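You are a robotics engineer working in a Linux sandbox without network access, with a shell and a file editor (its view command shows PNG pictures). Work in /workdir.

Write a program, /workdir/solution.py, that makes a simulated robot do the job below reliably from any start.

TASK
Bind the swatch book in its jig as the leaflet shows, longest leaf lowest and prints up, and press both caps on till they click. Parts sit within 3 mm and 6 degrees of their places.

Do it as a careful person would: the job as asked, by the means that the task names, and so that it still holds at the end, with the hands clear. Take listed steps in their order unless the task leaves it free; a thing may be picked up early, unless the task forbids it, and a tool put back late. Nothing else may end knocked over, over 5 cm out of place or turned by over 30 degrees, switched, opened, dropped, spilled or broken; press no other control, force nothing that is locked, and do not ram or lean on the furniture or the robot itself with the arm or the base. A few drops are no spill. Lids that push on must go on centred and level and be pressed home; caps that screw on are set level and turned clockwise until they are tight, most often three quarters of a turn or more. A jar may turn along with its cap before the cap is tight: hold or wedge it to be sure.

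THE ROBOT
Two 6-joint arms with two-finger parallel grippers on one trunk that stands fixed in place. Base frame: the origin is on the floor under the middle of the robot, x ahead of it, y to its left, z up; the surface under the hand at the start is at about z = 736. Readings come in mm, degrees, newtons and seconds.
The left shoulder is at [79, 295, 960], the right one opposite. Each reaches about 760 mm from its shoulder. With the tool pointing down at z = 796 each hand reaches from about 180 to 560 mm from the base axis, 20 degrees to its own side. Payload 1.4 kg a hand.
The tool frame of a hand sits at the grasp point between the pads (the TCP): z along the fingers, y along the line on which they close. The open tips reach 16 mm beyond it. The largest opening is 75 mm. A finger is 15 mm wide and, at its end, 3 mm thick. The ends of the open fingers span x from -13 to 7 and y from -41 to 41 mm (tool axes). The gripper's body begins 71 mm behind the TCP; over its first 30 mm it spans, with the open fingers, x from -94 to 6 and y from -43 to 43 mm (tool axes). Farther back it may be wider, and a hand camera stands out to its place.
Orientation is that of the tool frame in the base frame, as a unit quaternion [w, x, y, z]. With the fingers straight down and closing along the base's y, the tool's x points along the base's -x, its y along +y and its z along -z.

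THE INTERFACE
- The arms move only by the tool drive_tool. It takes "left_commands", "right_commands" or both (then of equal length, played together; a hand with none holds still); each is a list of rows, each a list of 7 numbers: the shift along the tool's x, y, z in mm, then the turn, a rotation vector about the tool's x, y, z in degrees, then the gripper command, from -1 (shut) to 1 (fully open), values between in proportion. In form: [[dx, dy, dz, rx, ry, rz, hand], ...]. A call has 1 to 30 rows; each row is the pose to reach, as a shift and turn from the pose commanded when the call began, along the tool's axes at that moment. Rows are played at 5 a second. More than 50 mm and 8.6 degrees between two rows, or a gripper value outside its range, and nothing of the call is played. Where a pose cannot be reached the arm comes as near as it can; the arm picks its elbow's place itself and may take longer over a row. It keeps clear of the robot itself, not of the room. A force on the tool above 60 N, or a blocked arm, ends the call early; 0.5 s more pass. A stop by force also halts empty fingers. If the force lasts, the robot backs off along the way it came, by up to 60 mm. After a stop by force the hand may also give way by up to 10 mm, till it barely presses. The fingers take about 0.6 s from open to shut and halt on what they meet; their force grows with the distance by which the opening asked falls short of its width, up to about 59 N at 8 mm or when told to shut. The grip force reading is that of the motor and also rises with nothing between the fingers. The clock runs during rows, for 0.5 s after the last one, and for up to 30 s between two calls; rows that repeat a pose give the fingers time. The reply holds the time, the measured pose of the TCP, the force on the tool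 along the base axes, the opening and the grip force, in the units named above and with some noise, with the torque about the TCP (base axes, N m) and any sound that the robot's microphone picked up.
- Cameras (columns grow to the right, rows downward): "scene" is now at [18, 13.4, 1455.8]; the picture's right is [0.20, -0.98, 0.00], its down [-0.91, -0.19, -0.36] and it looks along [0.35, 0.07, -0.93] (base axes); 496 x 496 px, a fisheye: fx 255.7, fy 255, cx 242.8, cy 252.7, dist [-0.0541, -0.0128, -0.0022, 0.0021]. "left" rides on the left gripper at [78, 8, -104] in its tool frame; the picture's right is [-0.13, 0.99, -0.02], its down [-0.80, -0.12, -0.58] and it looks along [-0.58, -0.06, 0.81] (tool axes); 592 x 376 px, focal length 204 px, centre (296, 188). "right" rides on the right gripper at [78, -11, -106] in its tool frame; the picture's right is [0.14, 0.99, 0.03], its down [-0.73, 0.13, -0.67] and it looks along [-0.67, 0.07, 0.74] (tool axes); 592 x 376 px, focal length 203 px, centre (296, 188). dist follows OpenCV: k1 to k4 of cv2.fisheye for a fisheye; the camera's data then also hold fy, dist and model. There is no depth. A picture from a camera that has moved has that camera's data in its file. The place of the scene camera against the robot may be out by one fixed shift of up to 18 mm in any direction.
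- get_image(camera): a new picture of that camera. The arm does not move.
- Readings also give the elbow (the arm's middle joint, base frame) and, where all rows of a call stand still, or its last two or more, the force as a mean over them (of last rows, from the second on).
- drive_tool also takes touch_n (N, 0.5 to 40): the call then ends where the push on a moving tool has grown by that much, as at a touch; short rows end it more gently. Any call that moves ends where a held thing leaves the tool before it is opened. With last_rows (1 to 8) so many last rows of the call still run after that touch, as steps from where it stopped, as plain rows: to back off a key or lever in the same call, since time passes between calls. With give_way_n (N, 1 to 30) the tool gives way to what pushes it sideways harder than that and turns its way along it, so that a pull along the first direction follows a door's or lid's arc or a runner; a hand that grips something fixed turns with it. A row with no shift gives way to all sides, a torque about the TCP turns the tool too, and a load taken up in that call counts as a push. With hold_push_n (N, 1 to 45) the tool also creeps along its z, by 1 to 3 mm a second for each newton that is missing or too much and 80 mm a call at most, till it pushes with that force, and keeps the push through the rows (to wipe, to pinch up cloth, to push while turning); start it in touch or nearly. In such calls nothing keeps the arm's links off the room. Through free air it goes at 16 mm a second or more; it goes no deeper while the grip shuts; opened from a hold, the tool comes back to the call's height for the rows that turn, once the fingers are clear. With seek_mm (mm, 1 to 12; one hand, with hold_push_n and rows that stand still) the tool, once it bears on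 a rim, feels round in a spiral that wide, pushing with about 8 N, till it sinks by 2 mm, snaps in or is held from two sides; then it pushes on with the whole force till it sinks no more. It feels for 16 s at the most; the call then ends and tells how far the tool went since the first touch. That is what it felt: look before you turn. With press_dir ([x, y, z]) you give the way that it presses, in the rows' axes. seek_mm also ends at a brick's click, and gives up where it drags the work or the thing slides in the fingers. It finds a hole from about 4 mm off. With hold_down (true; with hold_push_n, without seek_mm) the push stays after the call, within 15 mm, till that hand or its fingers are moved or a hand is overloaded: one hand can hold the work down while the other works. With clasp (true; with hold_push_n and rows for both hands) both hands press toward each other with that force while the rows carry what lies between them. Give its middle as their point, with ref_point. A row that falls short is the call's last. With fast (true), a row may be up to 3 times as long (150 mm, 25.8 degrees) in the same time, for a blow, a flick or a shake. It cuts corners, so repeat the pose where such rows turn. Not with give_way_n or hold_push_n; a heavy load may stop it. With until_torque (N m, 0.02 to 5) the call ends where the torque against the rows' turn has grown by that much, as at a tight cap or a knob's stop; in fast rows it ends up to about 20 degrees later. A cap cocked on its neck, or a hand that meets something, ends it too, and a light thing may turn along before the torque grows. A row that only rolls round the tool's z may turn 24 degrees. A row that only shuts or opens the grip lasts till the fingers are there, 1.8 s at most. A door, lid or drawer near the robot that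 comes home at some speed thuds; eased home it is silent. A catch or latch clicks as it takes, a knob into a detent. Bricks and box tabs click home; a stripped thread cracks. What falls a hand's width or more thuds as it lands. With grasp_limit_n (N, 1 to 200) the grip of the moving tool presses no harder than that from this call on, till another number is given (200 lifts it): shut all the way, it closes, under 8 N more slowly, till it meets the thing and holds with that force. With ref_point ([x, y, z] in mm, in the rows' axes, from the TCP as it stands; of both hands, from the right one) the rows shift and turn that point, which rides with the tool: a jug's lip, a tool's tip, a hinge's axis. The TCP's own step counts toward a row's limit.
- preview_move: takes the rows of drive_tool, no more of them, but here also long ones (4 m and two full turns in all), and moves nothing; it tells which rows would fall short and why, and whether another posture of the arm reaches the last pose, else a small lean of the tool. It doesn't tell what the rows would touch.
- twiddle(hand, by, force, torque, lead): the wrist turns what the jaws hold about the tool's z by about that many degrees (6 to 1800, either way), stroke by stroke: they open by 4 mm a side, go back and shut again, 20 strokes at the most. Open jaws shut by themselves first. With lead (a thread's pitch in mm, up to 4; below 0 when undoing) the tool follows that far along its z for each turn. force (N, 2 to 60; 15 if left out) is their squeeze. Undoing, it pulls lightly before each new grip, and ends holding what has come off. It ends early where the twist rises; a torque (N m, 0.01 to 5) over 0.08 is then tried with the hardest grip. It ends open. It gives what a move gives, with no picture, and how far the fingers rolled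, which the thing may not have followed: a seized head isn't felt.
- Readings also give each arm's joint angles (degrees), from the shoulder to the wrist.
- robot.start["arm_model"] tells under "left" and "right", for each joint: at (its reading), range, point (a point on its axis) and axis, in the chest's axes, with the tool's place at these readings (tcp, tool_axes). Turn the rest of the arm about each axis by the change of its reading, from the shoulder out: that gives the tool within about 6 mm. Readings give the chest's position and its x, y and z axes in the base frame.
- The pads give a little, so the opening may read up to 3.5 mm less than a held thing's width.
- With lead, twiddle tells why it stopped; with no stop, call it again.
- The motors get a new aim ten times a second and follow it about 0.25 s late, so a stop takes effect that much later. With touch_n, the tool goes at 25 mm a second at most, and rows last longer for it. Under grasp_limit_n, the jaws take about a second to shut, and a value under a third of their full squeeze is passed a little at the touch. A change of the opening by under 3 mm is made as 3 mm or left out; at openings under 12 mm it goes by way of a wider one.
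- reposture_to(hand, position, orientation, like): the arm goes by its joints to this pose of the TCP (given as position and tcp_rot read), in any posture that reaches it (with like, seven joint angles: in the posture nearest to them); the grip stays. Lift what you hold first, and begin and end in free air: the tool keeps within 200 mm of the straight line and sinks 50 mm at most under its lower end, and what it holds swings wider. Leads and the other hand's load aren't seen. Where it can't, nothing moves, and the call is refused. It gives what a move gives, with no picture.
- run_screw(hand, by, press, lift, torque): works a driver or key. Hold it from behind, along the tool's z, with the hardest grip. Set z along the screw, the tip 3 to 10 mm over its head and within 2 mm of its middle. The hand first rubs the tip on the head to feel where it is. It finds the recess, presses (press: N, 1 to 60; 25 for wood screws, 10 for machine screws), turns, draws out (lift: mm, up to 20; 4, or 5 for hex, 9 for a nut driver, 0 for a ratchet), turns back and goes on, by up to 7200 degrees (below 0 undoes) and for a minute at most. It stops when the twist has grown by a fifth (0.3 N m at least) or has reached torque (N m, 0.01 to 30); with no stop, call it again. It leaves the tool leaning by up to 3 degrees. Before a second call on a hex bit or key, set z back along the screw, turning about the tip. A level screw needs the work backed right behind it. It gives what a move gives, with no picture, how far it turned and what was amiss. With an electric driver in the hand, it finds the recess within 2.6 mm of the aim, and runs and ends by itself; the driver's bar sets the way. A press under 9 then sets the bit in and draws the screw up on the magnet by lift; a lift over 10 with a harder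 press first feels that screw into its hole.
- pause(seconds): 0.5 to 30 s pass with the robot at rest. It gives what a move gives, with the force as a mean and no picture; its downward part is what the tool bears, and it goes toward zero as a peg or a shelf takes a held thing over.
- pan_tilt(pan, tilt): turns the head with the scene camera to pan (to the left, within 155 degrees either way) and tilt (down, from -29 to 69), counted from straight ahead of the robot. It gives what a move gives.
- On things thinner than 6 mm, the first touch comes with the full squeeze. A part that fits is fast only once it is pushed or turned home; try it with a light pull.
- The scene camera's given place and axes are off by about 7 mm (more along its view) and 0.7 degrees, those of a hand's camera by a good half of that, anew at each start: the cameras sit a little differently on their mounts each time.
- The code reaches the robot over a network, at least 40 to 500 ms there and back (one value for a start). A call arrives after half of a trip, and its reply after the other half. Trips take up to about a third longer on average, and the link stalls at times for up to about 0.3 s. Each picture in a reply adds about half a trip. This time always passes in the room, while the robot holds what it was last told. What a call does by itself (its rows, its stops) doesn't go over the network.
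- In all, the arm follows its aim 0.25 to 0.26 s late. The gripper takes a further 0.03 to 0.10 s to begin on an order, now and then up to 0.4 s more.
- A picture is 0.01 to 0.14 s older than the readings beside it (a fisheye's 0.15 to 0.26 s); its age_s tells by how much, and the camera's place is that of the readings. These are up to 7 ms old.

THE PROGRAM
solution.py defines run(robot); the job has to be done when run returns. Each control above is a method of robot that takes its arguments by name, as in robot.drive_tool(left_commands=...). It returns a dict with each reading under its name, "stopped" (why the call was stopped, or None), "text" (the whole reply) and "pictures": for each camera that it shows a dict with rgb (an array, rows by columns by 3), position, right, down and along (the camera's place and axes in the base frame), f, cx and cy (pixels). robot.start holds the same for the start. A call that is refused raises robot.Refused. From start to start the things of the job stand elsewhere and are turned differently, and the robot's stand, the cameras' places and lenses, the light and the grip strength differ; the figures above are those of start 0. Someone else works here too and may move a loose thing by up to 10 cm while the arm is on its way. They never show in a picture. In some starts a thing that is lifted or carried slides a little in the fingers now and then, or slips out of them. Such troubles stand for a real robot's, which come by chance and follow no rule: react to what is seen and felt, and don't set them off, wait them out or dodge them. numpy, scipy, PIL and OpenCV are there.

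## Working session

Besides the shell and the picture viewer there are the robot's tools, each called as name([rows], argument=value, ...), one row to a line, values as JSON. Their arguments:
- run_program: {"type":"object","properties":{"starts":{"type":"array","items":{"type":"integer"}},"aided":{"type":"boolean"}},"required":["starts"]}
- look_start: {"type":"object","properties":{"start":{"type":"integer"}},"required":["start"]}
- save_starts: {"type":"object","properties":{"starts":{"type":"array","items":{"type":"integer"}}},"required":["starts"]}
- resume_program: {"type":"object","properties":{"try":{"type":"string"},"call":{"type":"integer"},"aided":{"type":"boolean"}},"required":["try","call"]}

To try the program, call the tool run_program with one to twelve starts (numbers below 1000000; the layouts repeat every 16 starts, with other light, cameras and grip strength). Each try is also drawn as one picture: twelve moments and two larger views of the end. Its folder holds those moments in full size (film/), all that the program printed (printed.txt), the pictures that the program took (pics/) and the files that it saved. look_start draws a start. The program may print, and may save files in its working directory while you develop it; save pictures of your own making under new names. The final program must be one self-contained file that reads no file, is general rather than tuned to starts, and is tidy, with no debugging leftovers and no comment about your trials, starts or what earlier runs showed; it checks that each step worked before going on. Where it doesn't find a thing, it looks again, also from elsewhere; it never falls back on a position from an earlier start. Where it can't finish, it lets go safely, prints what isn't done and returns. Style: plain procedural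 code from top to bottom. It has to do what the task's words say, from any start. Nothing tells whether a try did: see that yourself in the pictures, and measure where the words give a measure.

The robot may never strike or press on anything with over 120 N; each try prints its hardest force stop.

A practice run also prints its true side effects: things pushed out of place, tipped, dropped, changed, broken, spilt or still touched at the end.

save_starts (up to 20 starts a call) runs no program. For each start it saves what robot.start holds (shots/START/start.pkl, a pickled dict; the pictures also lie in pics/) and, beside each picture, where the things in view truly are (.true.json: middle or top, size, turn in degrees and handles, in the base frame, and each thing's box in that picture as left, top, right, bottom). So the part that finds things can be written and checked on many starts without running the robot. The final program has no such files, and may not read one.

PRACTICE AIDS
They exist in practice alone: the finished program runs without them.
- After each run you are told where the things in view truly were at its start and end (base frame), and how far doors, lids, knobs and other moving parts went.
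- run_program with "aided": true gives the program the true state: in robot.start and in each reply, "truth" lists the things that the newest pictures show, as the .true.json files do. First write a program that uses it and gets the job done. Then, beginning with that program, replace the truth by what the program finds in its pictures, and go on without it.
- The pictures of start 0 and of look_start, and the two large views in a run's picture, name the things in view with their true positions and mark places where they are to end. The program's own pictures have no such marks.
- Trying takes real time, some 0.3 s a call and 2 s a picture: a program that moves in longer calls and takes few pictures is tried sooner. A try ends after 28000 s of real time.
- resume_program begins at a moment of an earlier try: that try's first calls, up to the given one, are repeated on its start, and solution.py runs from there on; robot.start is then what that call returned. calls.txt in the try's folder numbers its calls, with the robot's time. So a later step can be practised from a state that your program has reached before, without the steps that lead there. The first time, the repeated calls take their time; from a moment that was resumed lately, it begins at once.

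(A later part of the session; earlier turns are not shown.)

```bash
cd /workdir; cat dev/job.py; cat dev/leaves.py
```

```text
# ---------------------------------------------------------------- the job


def stand_clear(job):
    """Let go of whatever is held and take both hands away."""
    for _ in range(3):
        try:
            free_hands(job, None)
            for arm in job["arms"]:
                park(job, arm)
            return
        except (Setback, job["robot"].Refused) as trouble:
            print(f"while standing clear: {trouble}")


def run(robot):
    job = {"robot": robot, "table": 740.0, "head_error": np.eye(4), "leaflet": None, "widths": [], "heard": [],
           "tried": [], "searched": [], "leaves": 0, "bare": [0, 1], "tumble": 0, "jostled": False}
    job["arms"] = [new_arm(robot, hand, job["heard"]) for hand in HANDS]
    try:
        calibrate(job, find_jig(job))
        find_posts(job)
        centre_cover(job)
        for name in LEAVES:
            checkpoint(job, name)  #D
            bind_leaf(job, name)
        checkpoint(job, "square")  #D
        square_stack(job)
        for which in 0, 1:
            checkpoint(job, which)  #D
            cap_post(job, which)
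        print("The book is bound, and both caps have clicked.")
        if not square_stack(job):
            print("Not done: the leaves do not lie square.")
        next(views_of_posts(job))  #D
    except (Setback, robot.Refused) as trouble:
        undone = list(LEAVES)[job["leaves"]:] + ["a cap"] * len(job["bare"])
        print(f"Stopped: {trouble}. Not in place: {', '.join(undone)}.")
    stand_clear(job)
    survey(job)  #D
# ---------------------------------------------------------------- the leaves

BITE = 0.7  # how far the fingertips are to reach below a leaf
RAIL = 27.0  # a rest's rails lie this far from the middle of a leaf on it


def leaf_guesses(job, name, last):
    """Where a leaf may lie, likeliest first. Wood about it speaks for its rest."""
    if last is not None:
        yield last
    middle = middle_of(job, name)
    boxes = leaf_boxes(name, job["size"]) + [("wood", middle[0] - 45, middle[0] + 45, -60, 60, 0.4)]
    found = match(survey(job), boxes, job["table"] + 18, (FRONT, 720), (-580, 580), range(0, 360, 4), count=25)
    found = cheapest((doubt(job, put(T, middle), 590) - score, T) for score, T in found)[:5]
    say('scene', name, [(round(float(-cost), 2), T[:2, 3].round()) for cost, T in found])  #D
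    yield from (T for cost, T in found if cost < found[0][0] + 0.35)


def find_leaf(job, name, last):
    """Pose of a leaf, and the view that shows it."""
    for guess in leaf_guesses(job, name, last):
        middle = put(guess, middle_of(job, name))
        arm = nearest_arm(job, middle)
        for height in 100, 60:
            view = look_down(job, arm, middle, heading_of(guess), height, 30 + middle_of(job, name)[0])
            place, quality = spot_leaf(view, name, job["size"], middle, 60)
            say('found', name, quality, six(place))  #D
            if quality > 0.7:
                return place, view
        job["searched"].append(middle)
    raise Setback("not found")


def leaf_grips(job, name):
    """(cost, tool pose in the leaf's frame, whether the camera then looks down through the holes), cheapest first."""
    middle, grips = -middle_of(job, name)[0], []
    stations = [(back, 0) for back in (20, 30, 40, 50, middle) if back < 2 * middle]
    stations += [(middle, roll) for roll in (4, -4, 8, -8)]
    for (back, roll), turn, pitch in itertools.product(stations, (0, 180), range(-30, 31, 5)):
        depth = BITE + job["size"] * (THICK + HALF * np.sin(np.radians(abs(roll))))
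        cost = max(back - 40, (40 - back) * middle / 35) / 10 + abs(pitch - 9) / 5 + abs(roll) + turn / 30
        sees_holes = turn == roll == 0 and pitch >= -10 and back <= 50
        grips.append((cost, tool_at((-back, 0, -depth), turn, pitch, roll), sees_holes))
    return cheapest(grips)


def blindness(job, arm, hover, grip):
    """The cost of not seeing the far corners of the jig past a leaf that hovers at this pose in the jig's frame."""
    camera = grip @ arm["mount"]
    rays = put(inv(hover), END) - camera[:3, 3]
    crossings = camera[:3, 3] - rays * camera[2, 3] / rays[:, 2:]
    past_leaf = (abs(crossings[:, :2]) > job["size"] * np.array([HEAD, HALF]) + 6).any(1)
    return 2 * sum(~(past_leaf & shows_end(arm["lens"], inv(hover @ camera) @ pose((4, 0, 0))))) ** 2


def binding_grips(job, name):
    """(cost, arm, grip, tilt of the leaf about its length) with which the leaf can be brought over the posts."""
    ways = []
    for arm, (cost, grip, sees_holes) in itertools.product(job["arms"], leaf_grips(job, name)):
        choices = []
        for tilt in range(-10, 11, 2):
            hover = tips(job) @ pose((0, 0, HOVER + THICK), (tilt, 0, 0))
            if sees_holes and reaches(arm, job["jig"] @ seat(job, name) @ pose(turn=(tilt, 0, 0)) @ grip, 3.5):
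                extra = abs(tilt) / 1.5 + strain(arm, job["jig"] @ hover @ grip) + blindness(job, arm, hover, grip)
                choices.append((cost + extra, arm, grip, tilt))
        ways += cheapest(choices)[:1]
    return cheapest(ways)


def lies_low(job, place):
    return place[2, 3] < job["table"] + 13


def on_book(job, T):
    return (abs(put(inv(job["jig"]) @ T, (0, 0, TIP))[:2]) < (BOARD_X, BOARD_Y)).all()


def sidestep(job, view, place, grip):
    """(cost, shift across the leaf) that keeps the open fingers off what stands beside a leaf on the table."""
    return min((abs(y) / 2 + crowding(job, view, place @ pose((0, y, 0)) @ grip, HALF * job["size"]), y)
               for y in (0, 2, -2, 4, -4))


def hindrance(job, arm, name, place, view, grip):
    """Extra cost of a grip: on a flat top a slanted finger gets little hold, and on a rest the rails are in its way."""
    cost = shunned(job, place @ grip) + strain(arm, place @ grip) * 0.8
    if lies_low(job, place) or on_book(job, place @ grip):
        cost += 0.6 * (heel(grip) + 3 * HALF * abs(grip[2, 1])) ** 2
        return cost + (sidestep(job, view, place, grip)[0] if lies_low(job, place) else 0)
    from_middle = abs(put(grip, TIP_CORNERS.mean(0)) - middle_of(job, name))[0]
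    return cost + 3 * (abs(from_middle - RAIL * job["size"]) < 15)


def rated(job, name, place, view, ways):
    """Of ways (cost, arm, grip, ...), those that will do for the leaf where it lies, cheapest first."""
    ways = [(hindrance(job, arm, name, place, view, grip), cost, arm, grip, *more)
            for cost, arm, grip, *more in ways if works_at(arm, place @ grip)]
    return cheapest((extra + cost, *way) for extra, cost, *way in ways if extra < 17)


def leaf_picks(job, name, place, view):
    grips = [(cost, arm, grip) for cost, grip, _ in leaf_grips(job, name) for arm in job["arms"]]
    return rated(job, name, place, view, grips)


def plan_leaf(job, name, place, view):
    """(arm, grip, tilt, spot): the leaf goes onto the posts with that tilt, or else to a spot for a new grip."""
    binding = binding_grips(job, name)
    direct = rated(job, name, place, view, binding)
    ways = first(1, ((*way, None) for way in direct if unhindered(way[1], place @ way[2])))
    if binding and (not ways or ways[0][0] > binding[0][0] + 7):
        picks = first(40, (pick for pick in leaf_picks(job, name, place, view) if unhindered(pick[1], place @ pick[2])))
        relays, binding = [], cheapest((cost + 0.6 * heel(way[1]) ** 2, *way) for cost, *way in binding)
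        for extra, spot in picks and bare_spots(job, outline_of(job, name, THICK), range(-45, 46, 15)):
            onward = first(1, (way for way in binding if reaches(way[1], spot @ way[2], 7)))
            fitting = first(1, (pick for pick in picks if onward and works_at(pick[1], spot @ pick[2])))
            relays += [(4 + extra + pick[0] + way[0], spot, pick, way) for pick in fitting for way in onward]
        ways += first(1, ((cost, *pick[1:], 0, spot) for cost, spot, pick, way in cheapest(relays)
                          if unhindered(pick[1], spot @ pick[2]) and unhindered(way[1], spot @ way[2])))
    return cheapest(ways)[0][1:] if ways else None


def see_leaf(job, view, name, guess, least, held=False):
    seen, quality = leaf_near(view, name, job["size"], inv(view["pose"]) @ guess, held)
    if quality < least:
        say('leaf quality', quality)  #D
        raise Setback("not where it was expected")
    return view["pose"] @ seen


def leaf_tracker(job, arm, name, grip, least=0.6):
    """A function that tells by the hand's camera where a tool pose lies that is given in the leaf's frame."""
    return lambda T: see_leaf(job, look(job, arm), name, T @ inv(grip), least) @ grip


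def purchases(job, view, T, near, resting):
    """(cost, fingertips' place, run-up) for a push along x from a leaf's middle T: behind its edge, or on top of it."""
    behind = 0 if resting else occupied(job, view, T, -near - np.arange(5, 25), range(-10, 11))
    back = put(levelled(T), (-15, 0, 0)) - T[:3, 3]
    return [(min(behind, 15 + behind / 3), put(T, (-near, 0, -6 if resting else -3.5 - 10 * abs(T[2, 1]))) + back, 10),
            (15 + 40 * norm(T[2, :2]), put(T, (near - 14, 0, -10)), 0)]


def pushes(job, name, place, view):
    """(cost, fingertips' place, heading, distance) of pushes after which a leaf may be gripped.

    On a rest it goes along the rails. On the table it should meet nothing and stay near the jig; pushed at its end, it
    can veer away from what it lies against."""
    resting, middle = not lies_low(job, place) and place[2, 2] > 0.995, middle_of(job, name)
    halves = job["size"] * np.array([LEAVES[name][0] / 2, HALF])
    hide(view["tinted"], pixels(view, put(inv(view["pose"]) @ place, outline_of(job, name, 0))), 4)
    moves = [(90, 0, 30), (270, 0, 30)]
    if not resting or on_book(job, place @ pose(middle)):
        moves += [(turn, 0, 50) for turn in (0, 90, 180, 270)]
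    if not resting:
        moves += itertools.product((0, 180), (25, -25), [70])
    for turn, veer, distance in moves:
        T = place @ pose(middle, turn * UP)
        near, wide = halves[::-1] if turn % 180 else halves
        way = levelled(T) @ pose(turn=veer * UP)
        goal = pose(distance * way[:3, 0]) @ levelled(place)
        if put(goal, middle)[0] < FRONT - 25:
            continue
        cost = next((cost for cost, arm, grip in leaf_picks(job, name, goal, view) if unhindered(arm, goal @ grip)), 45)
        if not resting:
            before, after = (abs(put(inv(job["jig"]) @ X, middle)[1]) for X in (place, goal))
            cost += 2 * occupied(job, view, way, near + np.arange(5, distance), np.arange(-wide, wide))
            cost += max(0, after - max(before, 120)) / 2
        if veer:
            cost += 6 + 2 * occupied(job, view, T, np.arange(-near, near), np.sign(veer) * (wide + np.arange(5, 20)))
        for extra, point, run_up in purchases(job, view, T, near, resting):
            repeats = sum(norm((put(other, TIP * UP) - point)[:2]) < 10 for other in job["tried"])
            say('pushes', turn, veer, distance, cost, extra, repeats)  #D
            yield cost + extra + 14 * repeats, point, heading_of(way), distance + run_up


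def out_of_sight(arm, T, points):
    """The share of the points that lie outside the picture of the hand's camera, with the tool at T."""
    uv = pixels(arm["lens"], put(inv(T @ arm["mount"]), points))
    return (abs(uv / [arm["lens"]["cx"], arm["lens"]["cy"]] - 1) > 0.95).any(1).mean()


def push_leaf(job, name, place, view):
    """Shift a leaf that can't be gripped where it lies with the shut fingers. Returns its new place."""
    arm, marks, choices = nearest_arm(job, place[:3, 3]), put(place, np.r_[outline_of(job, name, 0), PAIR]), []
    for cost, point, heading, distance in pushes(job, name, place, view):
        shift = put(pose(turn=heading * UP), (distance, 0, 0))
        for turn, pitch, roll in itertools.product(range(0, 360, 30), range(-30, 31, 15), range(-50, 51, 10)):
            T = tool_at(point, heading + turn, pitch, roll)
            extra = abs(turn % 180 - 90) / 30 + abs(pitch) / 8 + abs(roll) / 20
            extra += 12 * out_of_sight(arm, raised(T, 22), marks) + 30 * (not works_at(arm, pose(shift) @ T))
            choices.append((cost + extra, T, shift))
    arm, T, shift = best_reach(job, choices, np.eye(4))
    T = raised(T, heel(T))
    say('push', six(T), shift, out_of_sight(arm, raised(T, 22), marks), works_at(arm, pose(shift) @ T))  #D
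    shove(job, arm, T, leaf_tracker(job, arm, name, inv(place) @ T, 0.45), shift)
    return pose(shift) @ place


def gauge(job, arm):
    """Pinch a leaf, whose width tells the size of the set."""
    job["widths"].append(pinch(arm, 2 * HALF * job["size"], 25))
    set_size(job, np.median(job["widths"]) / (2 * HALF))


def take_leaf(job, arm, name, place, view, grip):
    """Pick a leaf up by its long edges. Distances in pictures go by the set's size, which a first grip gauges."""
    job["tried"].append(place @ grip)
    floor, extra, slack, aside = BITE + heel(grip), 0.5, 1.5, 0
    if lies_low(job, place):
        grip, floor, extra, aside = raised(grip, floor), 0.5, 2.5, sidestep(job, view, place, grip)[1]
    elif on_book(job, place @ grip):
        grip, floor, slack = raised(grip, floor + 0.6), 0, 0.6
    aim = pose((0, aside, 0)) @ grip
    see = leaf_tracker(job, arm, name, aim)
    grip_to(arm, 2 * HALF * job["size"] + 14)
    go(job, arm, raised(place @ aim, 45))
    T = see(place @ aim)
    say('take', arm['hand'], six(aim), LOG[-1]['q'], six(T @ inv(aim)))  #D
    if not job["widths"]:
        close_in(arm, raised(T, -2), leaf_tracker(job, arm, name, raised(aim, -2)), 2.3, floor + 5)
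        gauge(job, arm)
        let_go(arm, 15)
        T = see(T)
    close_in(arm, T, see, slack, floor, extra)
    gauge(job, arm)
    lift(arm, inv(grip))
    see_held_leaf(job, arm, name)
    say('held', six(grip @ arm['held']))  #D


def see_held_leaf(job, arm, name):
    """A view in which the held leaf is measured anew and then masked out."""
    view = look(job, arm)
    place = see_leaf(job, view, name, tool(arm) @ arm["held"], 0.5, held=True)
    arm["held"] = inv(tool(arm)) @ place
    hide(view["clear"], pixels(view, put(inv(view["pose"]) @ place, outline_of(job, name, THICK / 2))), 4)
    return view


def thread_leaf(job, arm, name, tilt):
    """Lower the held leaf over the posts, square it, and let go of it with the fingers just clear of the stack."""
    def see(_):
        see_jig(job, arm, see_held_leaf(job, arm, name))
        T = arm["jig"] @ goal @ inv(arm["held"])
        say(' down', above(arm, T))  #D
        return raised(T, above(arm, T))

    lead_on(job, arm, pose((0, 0, THICK + abs(tilt) / 8 - 0.5), (tilt, 0, 0)), lambda: see_held_leaf(job, arm, name))
    below = max(0, -put(inv(arm["held"]), TIP_CORNERS)[:, 2].min() - THICK)
    height = min(seat(job, name)[2, 3] + 2.5 + below + abs(tilt) / 2, tips(job)[2, 3] - 3)
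    goal = pose((*job["home"][:2], height), (0, 0, job["home"][2])) @ pose(turn=(tilt, 0, 0))
    move(arm, arm["jig"] @ goal @ inv(arm["held"]))
    take_aim(arm, None, see, 1.2, 2)
    let_go(arm)


def is_bound(job, name):
    """Whether the leaf lies flat on the stack with its holes round the posts."""
    for view in views_of_posts(job):
        seen, quality = leaf_near(view, name, job["size"], view["jig"] @ seat(job, name))
        off = inv(view["jig"] @ seat(job, name)) @ seen
        say('bound', name, quality, six(off), job["size"])  #D
        if quality > 0.6 and norm(off[:2, 3]) < 13 and abs(off[2, 3]) < 7 and norm(turn_of(off)) < 5:
            job["leaves"] += 1
            shift_book(job, *(inv(view["jig"]) @ seen)[:2, 3])
            see_tips(job, view, 3)
            return True
    return False


def bind_leaf(job, name):
    """Step by step: push a leaf clear or pass it on as needed, lower it over the posts, and see that it is there."""
    job.update(tried=[], searched=[], jostled=False)
    place, fumbles = None, 0
    for _ in range(20):
        try:
            place = free_hands(job, place)
            find_book(job)
            place, view = find_leaf(job, name, place)
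            if norm((place - job["jig"] @ seat(job, name))[:2, 3]) < 10 and is_bound(job, name):
                return
            plan = plan_leaf(job, name, place, view) if fumbles < 2 else None
            fumbles = 0 if plan is None else fumbles + 1
            if plan is None:
                place = push_leaf(job, name, place, view)
                continue
            arm, grip, tilt, spot = plan
            take_leaf(job, arm, name, place, view, grip)
            fumbles = 0
            if spot is not None:
                put_down(job, arm, spot)
                place = spot
                continue
            thread_leaf(job, arm, name, tilt)
            place = job["jig"] @ seat(job, name)
            if is_bound(job, name):
                return
        except Setback as setback:
            say('SETBACK', setback)  #D
            print(f"{name}: {setback}")
    raise Setback(f"the {name} could not be bound")


def askew(job):
    """How far the middle of the most skewed leaf lies beside the back cover's centre line."""
    view, size = inspect(job, put(job["book"], (-140, 0, 20)), 55, 35), job["size"]
    cover = view["jig"] @ raised(job["book"], 0.7 * COVER_THICK)
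    job["book"] = job["book"] @ pose(turn=UP * find_skew(view, cover, -view["wood"], 100, 200, size * COVER_Y, 8))
    offsets = []
    for name, (length, colour) in list(LEAVES.items())[:3]:
        tail = size * (length - HEAD)
        skew = find_skew(view, view["jig"] @ seat(job, name), soft(view, colour), tail - 30, tail - 2, size * HALF, 4.5)
        offsets.append(abs(np.radians(skew) * middle_of(job, name)[0]))
    say('askew', np.array(offsets), heading_of(job["book"]))  #D
    return max(offsets)


def pinch_stack(job):
    """Even up the long leaves by pinching them together just above the back cover."""
    arm = straddle(job, seat(job, "spotted leaf") @ pose((-112 * job["size"], 0, 0)), 2.6 * THICK * job["size"])
    grip_to(arm, 0, grasp_limit_n=15)
    say('stack width', arm['width'])  #D
    let_go(arm, 18)


def square_stack(job):
    """Whether the leaves lie square on the back cover, after evening them up as often as it takes."""
    job["tried"] = []
    for tolerance in 1.6, 1.8, 2.0, 2.3, 2.6, 2.8:
        try:
            free_hands(job, None)
            if askew(job) < tolerance:
                return True
            pinch_stack(job)
        except Setback as setback:
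            say('SETBACK', setback)  #D
            print(f"squaring the leaves: {setback}")
    return False
```

```bash
cd /workdir; cat dev/hand.py; cat dev/caps.py
```

```text
# ---------------------------------------------------------------- taking, setting down and leading onto the posts

HOVER = 7.0  # a thing is lined up this far above the posts' tips
FRONT, FLANK = 170.0, 480.0  # beyond these, ahead or to the side, a thing is clear of the robot's stand
GIVE = 0.85  # the opening reads this much less than a held thing's width


def cheapest(ways):
    return sorted(ways, key=lambda way: way[0])


def first(count, ways):
    return list(itertools.islice(ways, count))


def doubt(job, point, reach):
    """What speaks against a thing lying at a point: that it is out of reach, or has been looked at in vain."""
    beyond = norm((point - nearest_arm(job, point)["base"])[:2]) - reach
    return max(0, beyond) / 100 + 0.15 * sum(norm((point - other)[:2]) < 35 for other in job["searched"])


def bare_spots(job, corners, headings):
    """(cost, pose) of places on the table close beside the jig where a thing with this outline can be put down."""
    view, half = survey(job), np.array([340, 200])
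    x, y = np.meshgrid(*[np.arange(-h, h, 2.0) for h in half])
    uv, seen = plane_pixels(view, *put(job["jig"], np.dstack([x, y, 0 * x - BOARD_THICK])).transpose(2, 0, 1))
    bare = cv2.medianBlur((seen * (sample(likeness(view, "clutter"), uv) < 0.7)).astype(np.uint8), 3)
    room = 2 * cv2.distanceTransform(np.pad(bare[1:-1, 1:-1], 1), cv2.DIST_L2, 5)
    x, y = np.meshgrid(*np.linspace(corners.min(0)[:2], corners.max(0)[:2], 40).T)
    body, spots = np.dstack([x, y, 0 * x]), []
    for along, side, heading in itertools.product(range(-200, 201, 20), (1, -1), headings):
        row = []
        for out in range(80, 161, 4):
            T = pose((along, side * out, -BOARD_THICK), (0, 0, heading)) @ pose(-corners[:4].mean(0))
            margin = sample(room, (put(T, body)[..., :2] + half) / 2, cv2.INTER_LINEAR).min()
            behind = side * inv(job["jig"])[1, 3] < 0
            if margin > 4:
                row.append((25 / min(margin, 25) + abs(along) / 100 + out / 100 + 2 * behind, job["jig"] @ T))
        spots += cheapest(row)[:1]
    say('spots', len(spots))  #D
    return cheapest(spots)


def works_at(arm, T, margin=2):
    """Whether the hand gets to a pose and just above it, with its camera looking past the robot's stand."""
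    x, y, _ = put(T, arm["mount"][:3, 3])
    return (x > FRONT or abs(y) > FLANK) and reaches(arm, T, margin) and reaches(arm, raised(T, 25))


def shunned(job, T):
    """Extra cost for a grip like one that has been tried in vain."""
    return 4 * sum(norm((T - other)[:3, 3]) < 8 and norm(turn_of(inv(T) @ other)) < 25 for other in job["tried"])


def at_posts(job, points):
    """Extra cost for coming near a post, or the cap on it."""
    gaps = put(inv(job["jig"] @ job["book"]), points).reshape(-1, 1, 3) - job["size"] * PAIR
    return 3 * max(0, 15 - np.linalg.norm(gaps[..., :2], axis=2).min())


def occupied(job, view, T, xs, ys):
    """Extra cost for the jig or other things on a grid of points about T."""
    x, y = np.meshgrid(xs, ys)
    points = put(levelled(T), np.dstack([x, y, 0 * x]))
    uv, seen = plane_pixels(view, *points.transpose(2, 0, 1))
    over_jig = (abs(put(inv(job["jig"]), points)[..., :2]) < (BOARD_X, BOARD_Y)).all(2)
    return 60 * np.maximum(over_jig, np.where(seen, sample(view["tinted"], uv), 0.1)).mean() + at_posts(job, points)


def crowding(job, view, T, half):
    """Extra cost for what lies under the open fingers and their sloping backs, round a thing of this half width."""
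    along, across = np.arange(-16 - 60 * max(0, T[2, 0]), 10), np.outer((1, -1), half + np.arange(5, 16))
    return occupied(job, view, T @ pose((0, 0, TIP)), along, across)


def best_reach(job, choices, place):
    """The best arm and choice out of (cost, tool pose in the frame of place, ...)."""
    ways = cheapest((cost + strain(arm, place @ T) + shunned(job, place @ T), arm, T, more) for arm in job["arms"]
                    for cost, T, *more in choices if works_at(arm, raised(place @ T, -8), 4))
    for _, arm, T, more in ways:
        if unhindered(arm, place @ T):
            job["tried"].append(place @ T)
            return arm, T, *more
    raise Setback("out of reach")


def close_in(arm, T, see, slack, floor, extra=0.5):
    """Bring the open fingers down onto a grip, aiming extra below it.

    What the thing lies on may stop them as far above the grip as floor."""
    for _ in range(7):
        T = line_up(arm, T, see, 13, 1.0)
        dip(arm, raised(T, -extra), 0)
        T = see(T)
        off, high = inv(T) @ tool(arm), above(arm, T)
        say(' high', high, six(off), floor, extra)  #D
        highest = max(slack + 0.4, floor + min(extra, 3) if extra > 1.4 else 0)
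        if -slack < high < highest and (abs(off[:2, 3]) < (4, 3.5)).all():
            return T
        if extra > 3 and high > slack:
            break
        extra += np.clip(0.5 * high, -1.5, 1.5)
    raise Setback("the fingers did not get into place")


def shove(job, arm, T, see, shift):
    """Bring the shut fingers down to the tool pose T, and push what lies before them by shift."""
    grip_to(arm, 0)
    go(job, arm, raised(T, 45))
    T = line_up(arm, see(T), see, 22, 2.5)
    dip(arm, T, 0)
    say('shove', six(inv(see(T)) @ tool(arm)), arm['force'], shift)  #D
    follow(arm, line(T, pose(shift) @ T), 3)
    say('shoved', look(job, arm)['n'], arm['force'], six(inv(pose(shift) @ T) @ tool(arm)))  #D
    move(arm, pose(40 * UP - shift / 6) @ tool(arm))


def pinch(arm, width, force):
    """Shut the fingers on a thing of about this width. Returns its measured width."""
    grip_to(arm, 0, grasp_limit_n=force)
    say('width', arm['width'], width)  #D
    if abs(arm["width"] + GIVE - width) > 3:
        raise Setback("the grip missed")
    return arm["width"] + GIVE


def lift(arm, held):
    """Raise what the fingers grip, which has the pose held in the tool frame."""
    arm.update(held=held, origin=tool(arm) @ held)
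    move(arm, raised(tool(arm), 30))


def let_go(arm, room=13):
    arm["held"] = None
    grip_to(arm, arm["width"] + room)
    move(arm, raised(tool(arm), 45))


def put_down(job, arm, spot):
    go(job, arm, raised(spot @ inv(arm["held"]), 10))
    move(arm, raised(spot @ inv(arm["held"]), -1))
    let_go(arm)


def free_hands(job, place):
    """After a setback, put back what is still held, unless it is on the posts.

    Returns where to look for the thing that was taken at place."""
    for arm in job["arms"]:
        held, arm["held"] = arm["held"], None
        if held is not None:
            grip_to(arm, 0)
            if arm["width"] > EMPTY and arm["origin"] is not None:
                arm["held"] = held
                place = arm["origin"]
                put_down(job, arm, place)
            else:
                place = levelled(tool(arm) @ held)
                place[2, 3] = job["table"] + 15
        if not arm["opening"]:
            let_go(arm)
    return place


def straddle(job, top, depth):
    """Set open fingers on both sides of the book, this deep below a pose in the jig's frame. Returns their arm."""
    def see(_):
        see_jig(job, arm, look(job, arm))
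        return arm["jig"] @ top @ grip

    def see_level(_):
        T = see(None)
        say(' stack', above(arm, T))  #D
        return raised(T, above(arm, T))

    grips = [tool_at((0, 0, 0), turn, pitch) for turn in (0, 180) for pitch in range(-30, 31, 5)]
    arm, grip = best_reach(job, [(heel(grip), raised(grip, heel(grip))) for grip in grips], job["jig"] @ top)
    grip_to(arm, OPEN)
    visit_jig(job, arm, raised(job["jig"] @ top @ grip, 30))
    dip(arm, line_up(arm, arm["jig"] @ top @ grip, see, HOVER + THICK, 1.0), depth)
    short = depth + above(arm, see(None))
    say(' short', short)  #D
    if short > 1.5:
        move(arm, raised(tool(arm), -short))
    take_aim(arm, None, see_level, 0.8)
    return arm


def centre_cover(job):
    """Slide a back cover that juts out over the jig's rim back toward the middle, where the fences still bear it."""
    for _ in range(3):
        middle = pose((-job["size"] * POST_X, 0, job["size"] * COVER_THICK))
        (x, y, z), due = job["book"][:3, 3], job["size"] * POST_X
        if x < due + 6 and abs(y) < 8.5:
            return
        goal = pose((min(x, due + 2), np.clip(y, -3, 3), z), UP * np.clip(heading_of(job["book"]), -1, 1))
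        try:
            arm = straddle(job, job["book"] @ middle, 6.5)
            pinch(arm, 2 * COVER_Y * job["size"], 15)
            move(arm, raised(arm["jig"] @ goal @ inv(arm["jig"] @ job["book"]) @ tool(arm), 3))
        except Setback as setback:
            say('SETBACK', setback)  #D
            print(f"back cover: {setback}")
        free_hands(job, None)
        find_posts(job)


def lead_on(job, arm, entry, see_held):
    """Start the held thing onto the posts. entry is its pose at their tips, counted from midway between these."""
    def goal(shift):
        return arm["jig"] @ tips(job) @ entry @ pose(shift) @ inv(arm["held"])

    def see(_):
        see_jig(job, arm, see_held())
        return goal((x, y, 0))

    arm["jig"] = job["jig"]
    go(job, arm, goal((-20, 0, HOVER + 9)))
    for misses, (x, y) in enumerate([(0, 0), (0, 0), (-1.2, 0), (1.2, 0), (0, 1.2), (0, -1.2), (-2.4, 0), (2.4, 0)]):
        seen = see_tips(job, see_jig(job, arm, see_held()), 16 if misses > 1 else 8, anchored=misses > 0)
        if misses > 1 and not seen:
            break
        job["jostled"] = True
        dip(arm, line_up(arm, goal((x, y, 0)), see, HOVER, 0.45), 7)
        off = (tool(arm) - see(None)) @ arm["held"]
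        say(' entered', six(inv(goal((0, 0, 0)) @ arm["held"]) @ tool(arm) @ arm["held"]))  #D
        if -5.5 < off[2, 3] < -0.5:
            move(arm, raised(tool(arm), -9 - off[2, 3]))
            off = (tool(arm) - see(None)) @ arm["held"]
            say(' entered', six(inv(goal((0, 0, 0)) @ arm["held"]) @ tool(arm) @ arm["held"]), 'again')  #D
        if off[2, 3] < -4 and norm(off[:2, 3]) < 1 - off[2, 3] / 2:
            arm["origin"] = None
            return
        move(arm, raised(tool(arm), 25))
        move(arm, goal((-20, 0, HOVER + 9)))
    raise Setback("it did not go over the posts")
# ---------------------------------------------------------------- the caps

CAP_GRIP = 6.0  # the fingertips' height above a cap's mouth
CAP_SLIDE = 7.0  # a cap slides this far onto its post before it has to be pressed


def post(job, which):
    """A post's tip, in the jig's frame."""
    return tips(job) @ pose(job["size"] * PAIR[which])


def cap_seat(job, which):
    """Where a cap sits on a post, in the jig's frame."""
    return raised(post(job, which), -job["size"] * CAP_SLIDE)


def by_first_cap(job, T, margin):
    return 0 not in job["bare"] and norm((T - job["jig"] @ post(job, 0))[:2, 3]) < margin


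def hide_cap(view, T, body):
    hide(view["clear"], pixels(view, put(T, silhouette(T, body)[:, 0])))


def cap_guesses(job, last):
    if last is not None:
        yield last
    found = match(survey(job), CAP_BOXES, job["table"] + 8, (FRONT, 820), (-580, 580), [0], 2, 10)
    found = cheapest((doubt(job, T[:3, 3], 700) + 0.3 * by_first_cap(job, T, 40) - score, T)
                     for score, T in found if score > 0.25)[:5]
    say('scene caps', [(round(float(-cost), 2), T[:2, 3].round()) for cost, T in found])  #D
    yield from (T for _, T in found)


def find_cap(job, last):
    """Pose of a loose cap, and the view that shows it. Notes the cap's tumble."""
    for guess in cap_guesses(job, last):
        arm = nearest_arm(job, guess[:3, 3])
        view = look_down(job, arm, guess[:3, 3], 180 + bearing(arm, guess[:3, 3]), 70, 10, 5)
        if by_first_cap(job, guess, 70):
            arm["jig"] = job["jig"]
            hide_cap(view, see_jig(job, arm, view)["jig"] @ cap_seat(job, 0), cap_body(job["size"], 0))
        place, job["tumble"], quality = spot_cap(view, job["size"], (*guess[:2, 3], job["table"]), 40)
        view["cap"] = inv(view["pose"]) @ place, job["size"], job["tumble"]  #D
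        say('found cap', quality, six(place), job["tumble"], place[2, 3] - job["table"])  #D
        if quality > 0.7 and not by_first_cap(job, place, 10):
            return levelled(place), view
        job["searched"].append(guess[:3, 3])
    raise Setback("not found")


def cap_holds(arm, point, pitch):
    """The tool poses in reach that hold a cap standing at a point."""
    poses = [tool_at(point + CAP_GRIP * UP, heading, pitch) for heading in range(0, 360, 10)]
    return [T for T in poses if works_at(arm, T, 4)]


def obstruction(job, view, T):
    """The cost of what stands in the way of a grip on a cap. A slant can bring the camera down low, too."""
    under_camera = occupied(job, view, T @ pose(TIP * UP), range(15, 170, 5), range(-30, 31, 10))
    return crowding(job, view, T, CAP_R) + under_camera * max(0, -T[2, 0] - 0.3)


def cap_spots(job):
    return bare_spots(job, oblong(-2 * CAP_R, 2 * CAP_R, 2 * CAP_R), [0])[:20]


def awkwardness(job, T, pitch):
    """The cost of setting a cap with the tool at T. The fingers' sloping backs must not come down on the first cap."""
    turn = heading_of(inv(job["jig"]) @ T)
    return abs(pitch - 15) / 5 + abs(turn - 60) / 90 + pitch * (0 not in job["bare"] and abs(turn + 90) < 70)


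def plan_cap(job, which, place, view):
    """(arm, tool pose at the cap, tool pose where it is taken, whether that is the post or a spot for a new grip)."""
    tip, picks, binding = (job["jig"] @ post(job, which))[:3, 3], [], []
    for arm, pitch in itertools.product(job["arms"], range(-35, 31, 5)):
        holds = cheapest((obstruction(job, view, T) + strain(arm, T) / 2 + abs(joints_for(arm, T)[0][5]) / 100
                          + shunned(job, T), arm, pitch, T) for T in cap_holds(arm, place[:3, 3], pitch))
        picks += first(1, (hold for hold in holds if strain(arm, hold[3]) < 7 and unhindered(arm, hold[3])))
        binding += cheapest((awkwardness(job, T, pitch) + strain(arm, T), arm, pitch, T)
                            for T in cap_holds(arm, tip, pitch) if pitch >= 0)[:1]
    ways = [(cost + more, arm, T, goal, True) for cost, arm, pitch, T in picks for more, other, same, goal in binding
            if other is arm and same == pitch]
    for best, binder, binding_pitch, _ in cheapest(binding)[:1]:
        if not picks or ways and cheapest(ways)[0][0] < best + 5:
            break
        for extra, spot in cap_spots(job):
            onward = sorted(strain(binder, T) for T in cap_holds(binder, spot[:3, 3], binding_pitch))[3:4]
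            ways += [(best + 4 + cost + extra + more + abs(pitch - 5) / 5 + norm(turn_of(inv(T) @ goal)) / 90,
                      arm, T, goal, False)
                     for more in onward for cost, arm, pitch, T in picks for goal in cap_holds(arm, spot[:3, 3], pitch)]
    return next((way[1:] for way in cheapest(ways) if unhindered(way[1], way[3])), None)


def see_cap(job, view, guess, spread, reach=0):
    guess = onto_spots(view, inv(view["pose"]) @ guess, -soft(view, "purple"), [8 * UP], (4, 14), (reach, reach))[0]
    seen, quality = fit_cap(view, cap_body(job["size"], job["tumble"]), guess, spread, (9, 5, 3))
    view["cap"] = seen, job["size"], job["tumble"]  #D
    view["q"] = quality  #D
    if quality < 0.12:
        say('cap quality', quality)  #D
        raise Setback("not where it was expected")
    return view["pose"] @ seen


def see_held_cap(job, arm):
    """A view in which the held cap is measured anew and then masked out."""
    view = look(job, arm)
    place = see_cap(job, view, tool(arm) @ arm["held"], (3, 1, 0.2, 0.5, 2, 0.01))
    arm["held"] = inv(tool(arm)) @ place
    hide_cap(view, inv(view["pose"]) @ place, cap_body(job["size"], job["tumble"]))
    return view


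def cap_tracker(job, arm, place, T):
    """A function that tells by the hand's camera where the tool pose T lies, which goes with the cap at place."""
    def see(target):
        cap = see_cap(job, look(job, arm), target @ inv(T) @ place, (6, 6, 3, 0.01, 0.01, 0.01), 14)
        return pose((cap - place)[:3, 3]) @ T

    return see


def draw_in(job, place):
    """Hook a cap that is too far out with the back of the shut fingers and draw it nearer. Returns its new place."""
    arm = nearest_arm(job, place[:3, 3])
    heading = bearing(arm, place[:3, 3])
    outward = put(pose(turn=(0, 0, heading)), (1, 0, 0))
    point = place[:3, 3] + 18 * outward + 3 * UP
    hooks = [leaned(arm, tool_at(point, heading + 85) @ pose((4, 0, 0)), point, lean) for lean in range(30, 66, 5)]
    T = next((T for T in hooks if reaches(arm, T, 10)), hooks[-1])
    if not reaches(arm, T, 1) or not reaches(arm, pose(-60 * outward) @ T):
        raise Setback("out of reach")
    shove(job, arm, T, cap_tracker(job, arm, place, T), -55 * outward)
    return pose(-50 * outward) @ place


def take_cap(job, arm, place, T):
    see = cap_tracker(job, arm, place, T)
    grip_to(arm, 2 * CAP_R * job["size"] + 16)
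    job["tried"].append(T)
    go(job, arm, raised(T, 35))
    cap = pose((close_in(arm, see(T), see, 2.3, 0) @ inv(T) @ place)[:3, 3], (0, 0, heading_of(T)))
    pinch(arm, 2 * CAP_R * job["size"], 30)
    lift(arm, inv(tool(arm)) @ cap)
    see_held_cap(job, arm)
    say('held cap', six(arm['held']))  #D


def right_cap(job, place, view):
    """Tip a cap that has fallen over by most of a quarter turn: set down, it falls the rest. Returns its new place.

    If the hand can't get at it at the slant that this takes, the cap only goes to a better spot."""
    choices = []
    for turn, pitch in itertools.product(range(0, 360, 10), range(-35, 36, 10)):
        toward_dome = np.cos(np.radians(turn)) if job["tumble"] == 90 else -np.sign(pitch)
        grip, tips_it = tool_at(CAP_GRIP * UP, turn, pitch), -pitch * toward_dome > 20
        cost = (35 - abs(pitch)) / 3 if tips_it else 12 + abs(pitch) / 5
        if abs(toward_dome) > 0.9:
            cost += 80 * (1 - abs(toward_dome)) + obstruction(job, view, place @ grip)
            choices.append((cost, grip, -35 * np.sign(pitch) if tips_it else pitch))
    arm, grip, pitch = best_reach(job, choices, place)
    goals = cheapest((cost + strain(arm, T) + obstruction(job, view, T) + norm(turn_of(inv(place @ grip) @ T)) / 90, T)
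                     for cost, spot in cap_spots(job) for T in cap_holds(arm, spot[:3, 3], pitch))
    goal = next((T for _, T in goals if unhindered(arm, T)), place @ grip)
    say('righting', arm['hand'], job["tumble"], six(grip), pitch, six(goal))  #D
    take_cap(job, arm, place, place @ grip)
    spot = goal @ arm["held"]
    put_down(job, arm, raised(spot, job["table"] - put(spot, cap_body(job["size"], job["tumble"]))[:, 2].min()))
    return pose(put(goal, TIP * UP))


def gauge_cap(job, arm, stand):
    """Stand the held cap on the book for a moment, which tells its distance from the camera better than its size."""
    arm["jig"] = job["jig"]
    go(job, arm, raised(arm["jig"] @ stand @ inv(arm["held"]), 25))
    see_jig(job, arm, see_held_cap(job, arm))
    move(arm, raised(arm["jig"] @ stand @ inv(arm["held"]), -8))
    normal, place = (see_jig(job, arm, see_held_cap(job, arm))["jig"] @ stand)[:3, 2:].T
    cap = inv(arm["mount"]) @ arm["held"]
    say('gauge', six(inv(arm["jig"] @ stand) @ tool(arm) @ arm["held"]), arm['force'])  #D
    cap[:3, 3] *= (normal @ place) / (normal @ cap[:3, 3])
    arm["held"] = arm["mount"] @ cap
    move(arm, raised(tool(arm), 25))


def set_cap(job, arm, which, goal):
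    turn = UP * (heading_of(goal) - heading_of(job["jig"] @ tips(job)))
    gauge_cap(job, arm, seat(job, "title cover") @ pose((-32, 0, 0), turn))
    lead_on(job, arm, pose(job["size"] * PAIR[which] - 0.5 * UP, turn), lambda: see_held_cap(job, arm))
    let_go(arm, 7)


def clicked(job):
    return job["heard"][-1:] in (["click"], ["snap"])


def sits_on_post(job, which):
    """Whether a cap sits on the post, if only cocked. Pressing it home may have shifted the book."""
    caps, reach = job["size"] * (PAIR[:which + 1] - PAIR[which] + 8 * UP), 25 * clicked(job)
    for view in views_of_posts(job):
        due, purple = view["jig"] @ cap_seat(job, which), soft(view, "purple")
        guess = onto_spots(view, due, -purple, caps, (4, 14), (reach, reach))[0]
        seen, quality = fit_cap(view, cap_body(job["size"], 0), guess, (4, 4, 2, 0.5, 0.5, 0.01), (12, 6, 3))
        view["cap"] = seen, job["size"]  #D
        say('on post', quality, six(inv(due) @ seen))  #D
        if quality > 0.6 and norm((seen - guess)[:3, 3]) < 8:
            shift_book(job, *(job["book"] + inv(view["jig"]) @ (seen - due))[:2, 3])
            return True
    return sample(purple, pixels(view, put(due, [ring(0, 0, CAP_SLIDE, 3)]))).mean() > 0.7


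def bear_down(arm, start, force):
    """Bear straight down with the fingertips: each joint is commanded as far from start as its torque takes."""
    J = slopes(arm, arm["joints"] + arm["error"], point_of(arm))
    play(arm, np.linspace(arm["aim"], start + np.degrees(np.degrees(-J[2]) * force / STIFFNESS), 4)[1:], 2)


def press_cap(job, which):
    """Press on top of the cap that sits on a post with the shut fingertips, harder and harder till it clicks."""
    top = job["size"] * CAP_TOP * UP
    choices = [(abs(roll) / 2 + abs(turn - 60) / 60, tool_at(top, turn, 0, roll) @ pose((1.5, 0, 0)))
               for turn, roll in itertools.product(range(-180, 180, 10), range(-20, 21, 5))]
    arm, touch = best_reach(job, choices, job["jig"] @ cap_seat(job, which))
    grip_to(arm, 0)
    visit_jig(job, arm, raised(job["jig"] @ cap_seat(job, which) @ touch, 25))
    place = levelled(arm["jig"] @ cap_seat(job, which))
    see = cap_tracker(job, arm, place, place @ touch)
    T = line_up(arm, place @ touch, see, HOVER, 0.7)
    dip(arm, T, 1)
    say(' touch', six(inv(see(T)) @ tool(arm)), arm['force'], arm['hand'], six(T))  #D
    start = arm["joints"]
    try:
        for force in 8, 14, 20, 26, 32, 38, 48, 58, 70:
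            bear_down(arm, start, force)
            say(' press', force, arm['force'], six(inv(T) @ tool(arm)))  #D
            if clicked(job) or arm["force"][2] > 52:
                break
        say(' pressed', six(inv(see(raised(T, above(arm, T)))) @ tool(arm)))  #D
        bear_down(arm, start, 0)
    finally:
        move(arm, raised(tool(arm), 40))


def cap_post(job, which):
    """Step by step: right a cap, draw it in or pass it on as needed, set it on the post, press it, and see it there."""
    job.update(tried=[], searched=[], jostled=False)
    job["heard"].clear()
    place = None
    for _ in range(18):
        try:
            place, target = free_hands(job, place), job["jig"] @ post(job, which)
            if place is not None and norm((place - target)[:2, 3]) < 30 and sits_on_post(job, which):
                if clicked(job):
                    job["bare"].remove(which)
                    return
                press_cap(job, which)
                continue
            find_book(job)
            place, view = find_cap(job, place)
            if job["tumble"]:
                place = right_cap(job, place, view)
                continue
            plan = plan_cap(job, which, place, view)
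            if plan is None:
                place = draw_in(job, place)
                continue
            arm, T, goal, binds = plan
            say('plan', arm['hand'], six(T), six(goal), binds)  #D
            take_cap(job, arm, place, T)
            if binds:
                place = target
                set_cap(job, arm, which, goal)
            else:
                place = pose(put(goal, (0, 0, TIP)) - CAP_GRIP * UP, (0, 0, heading_of(goal)))
                put_down(job, arm, place)
        except Setback as setback:
            say('SETBACK', setback)  #D
            print(f"cap: {setback}")
    raise Setback("a cap could not be pressed on")
```

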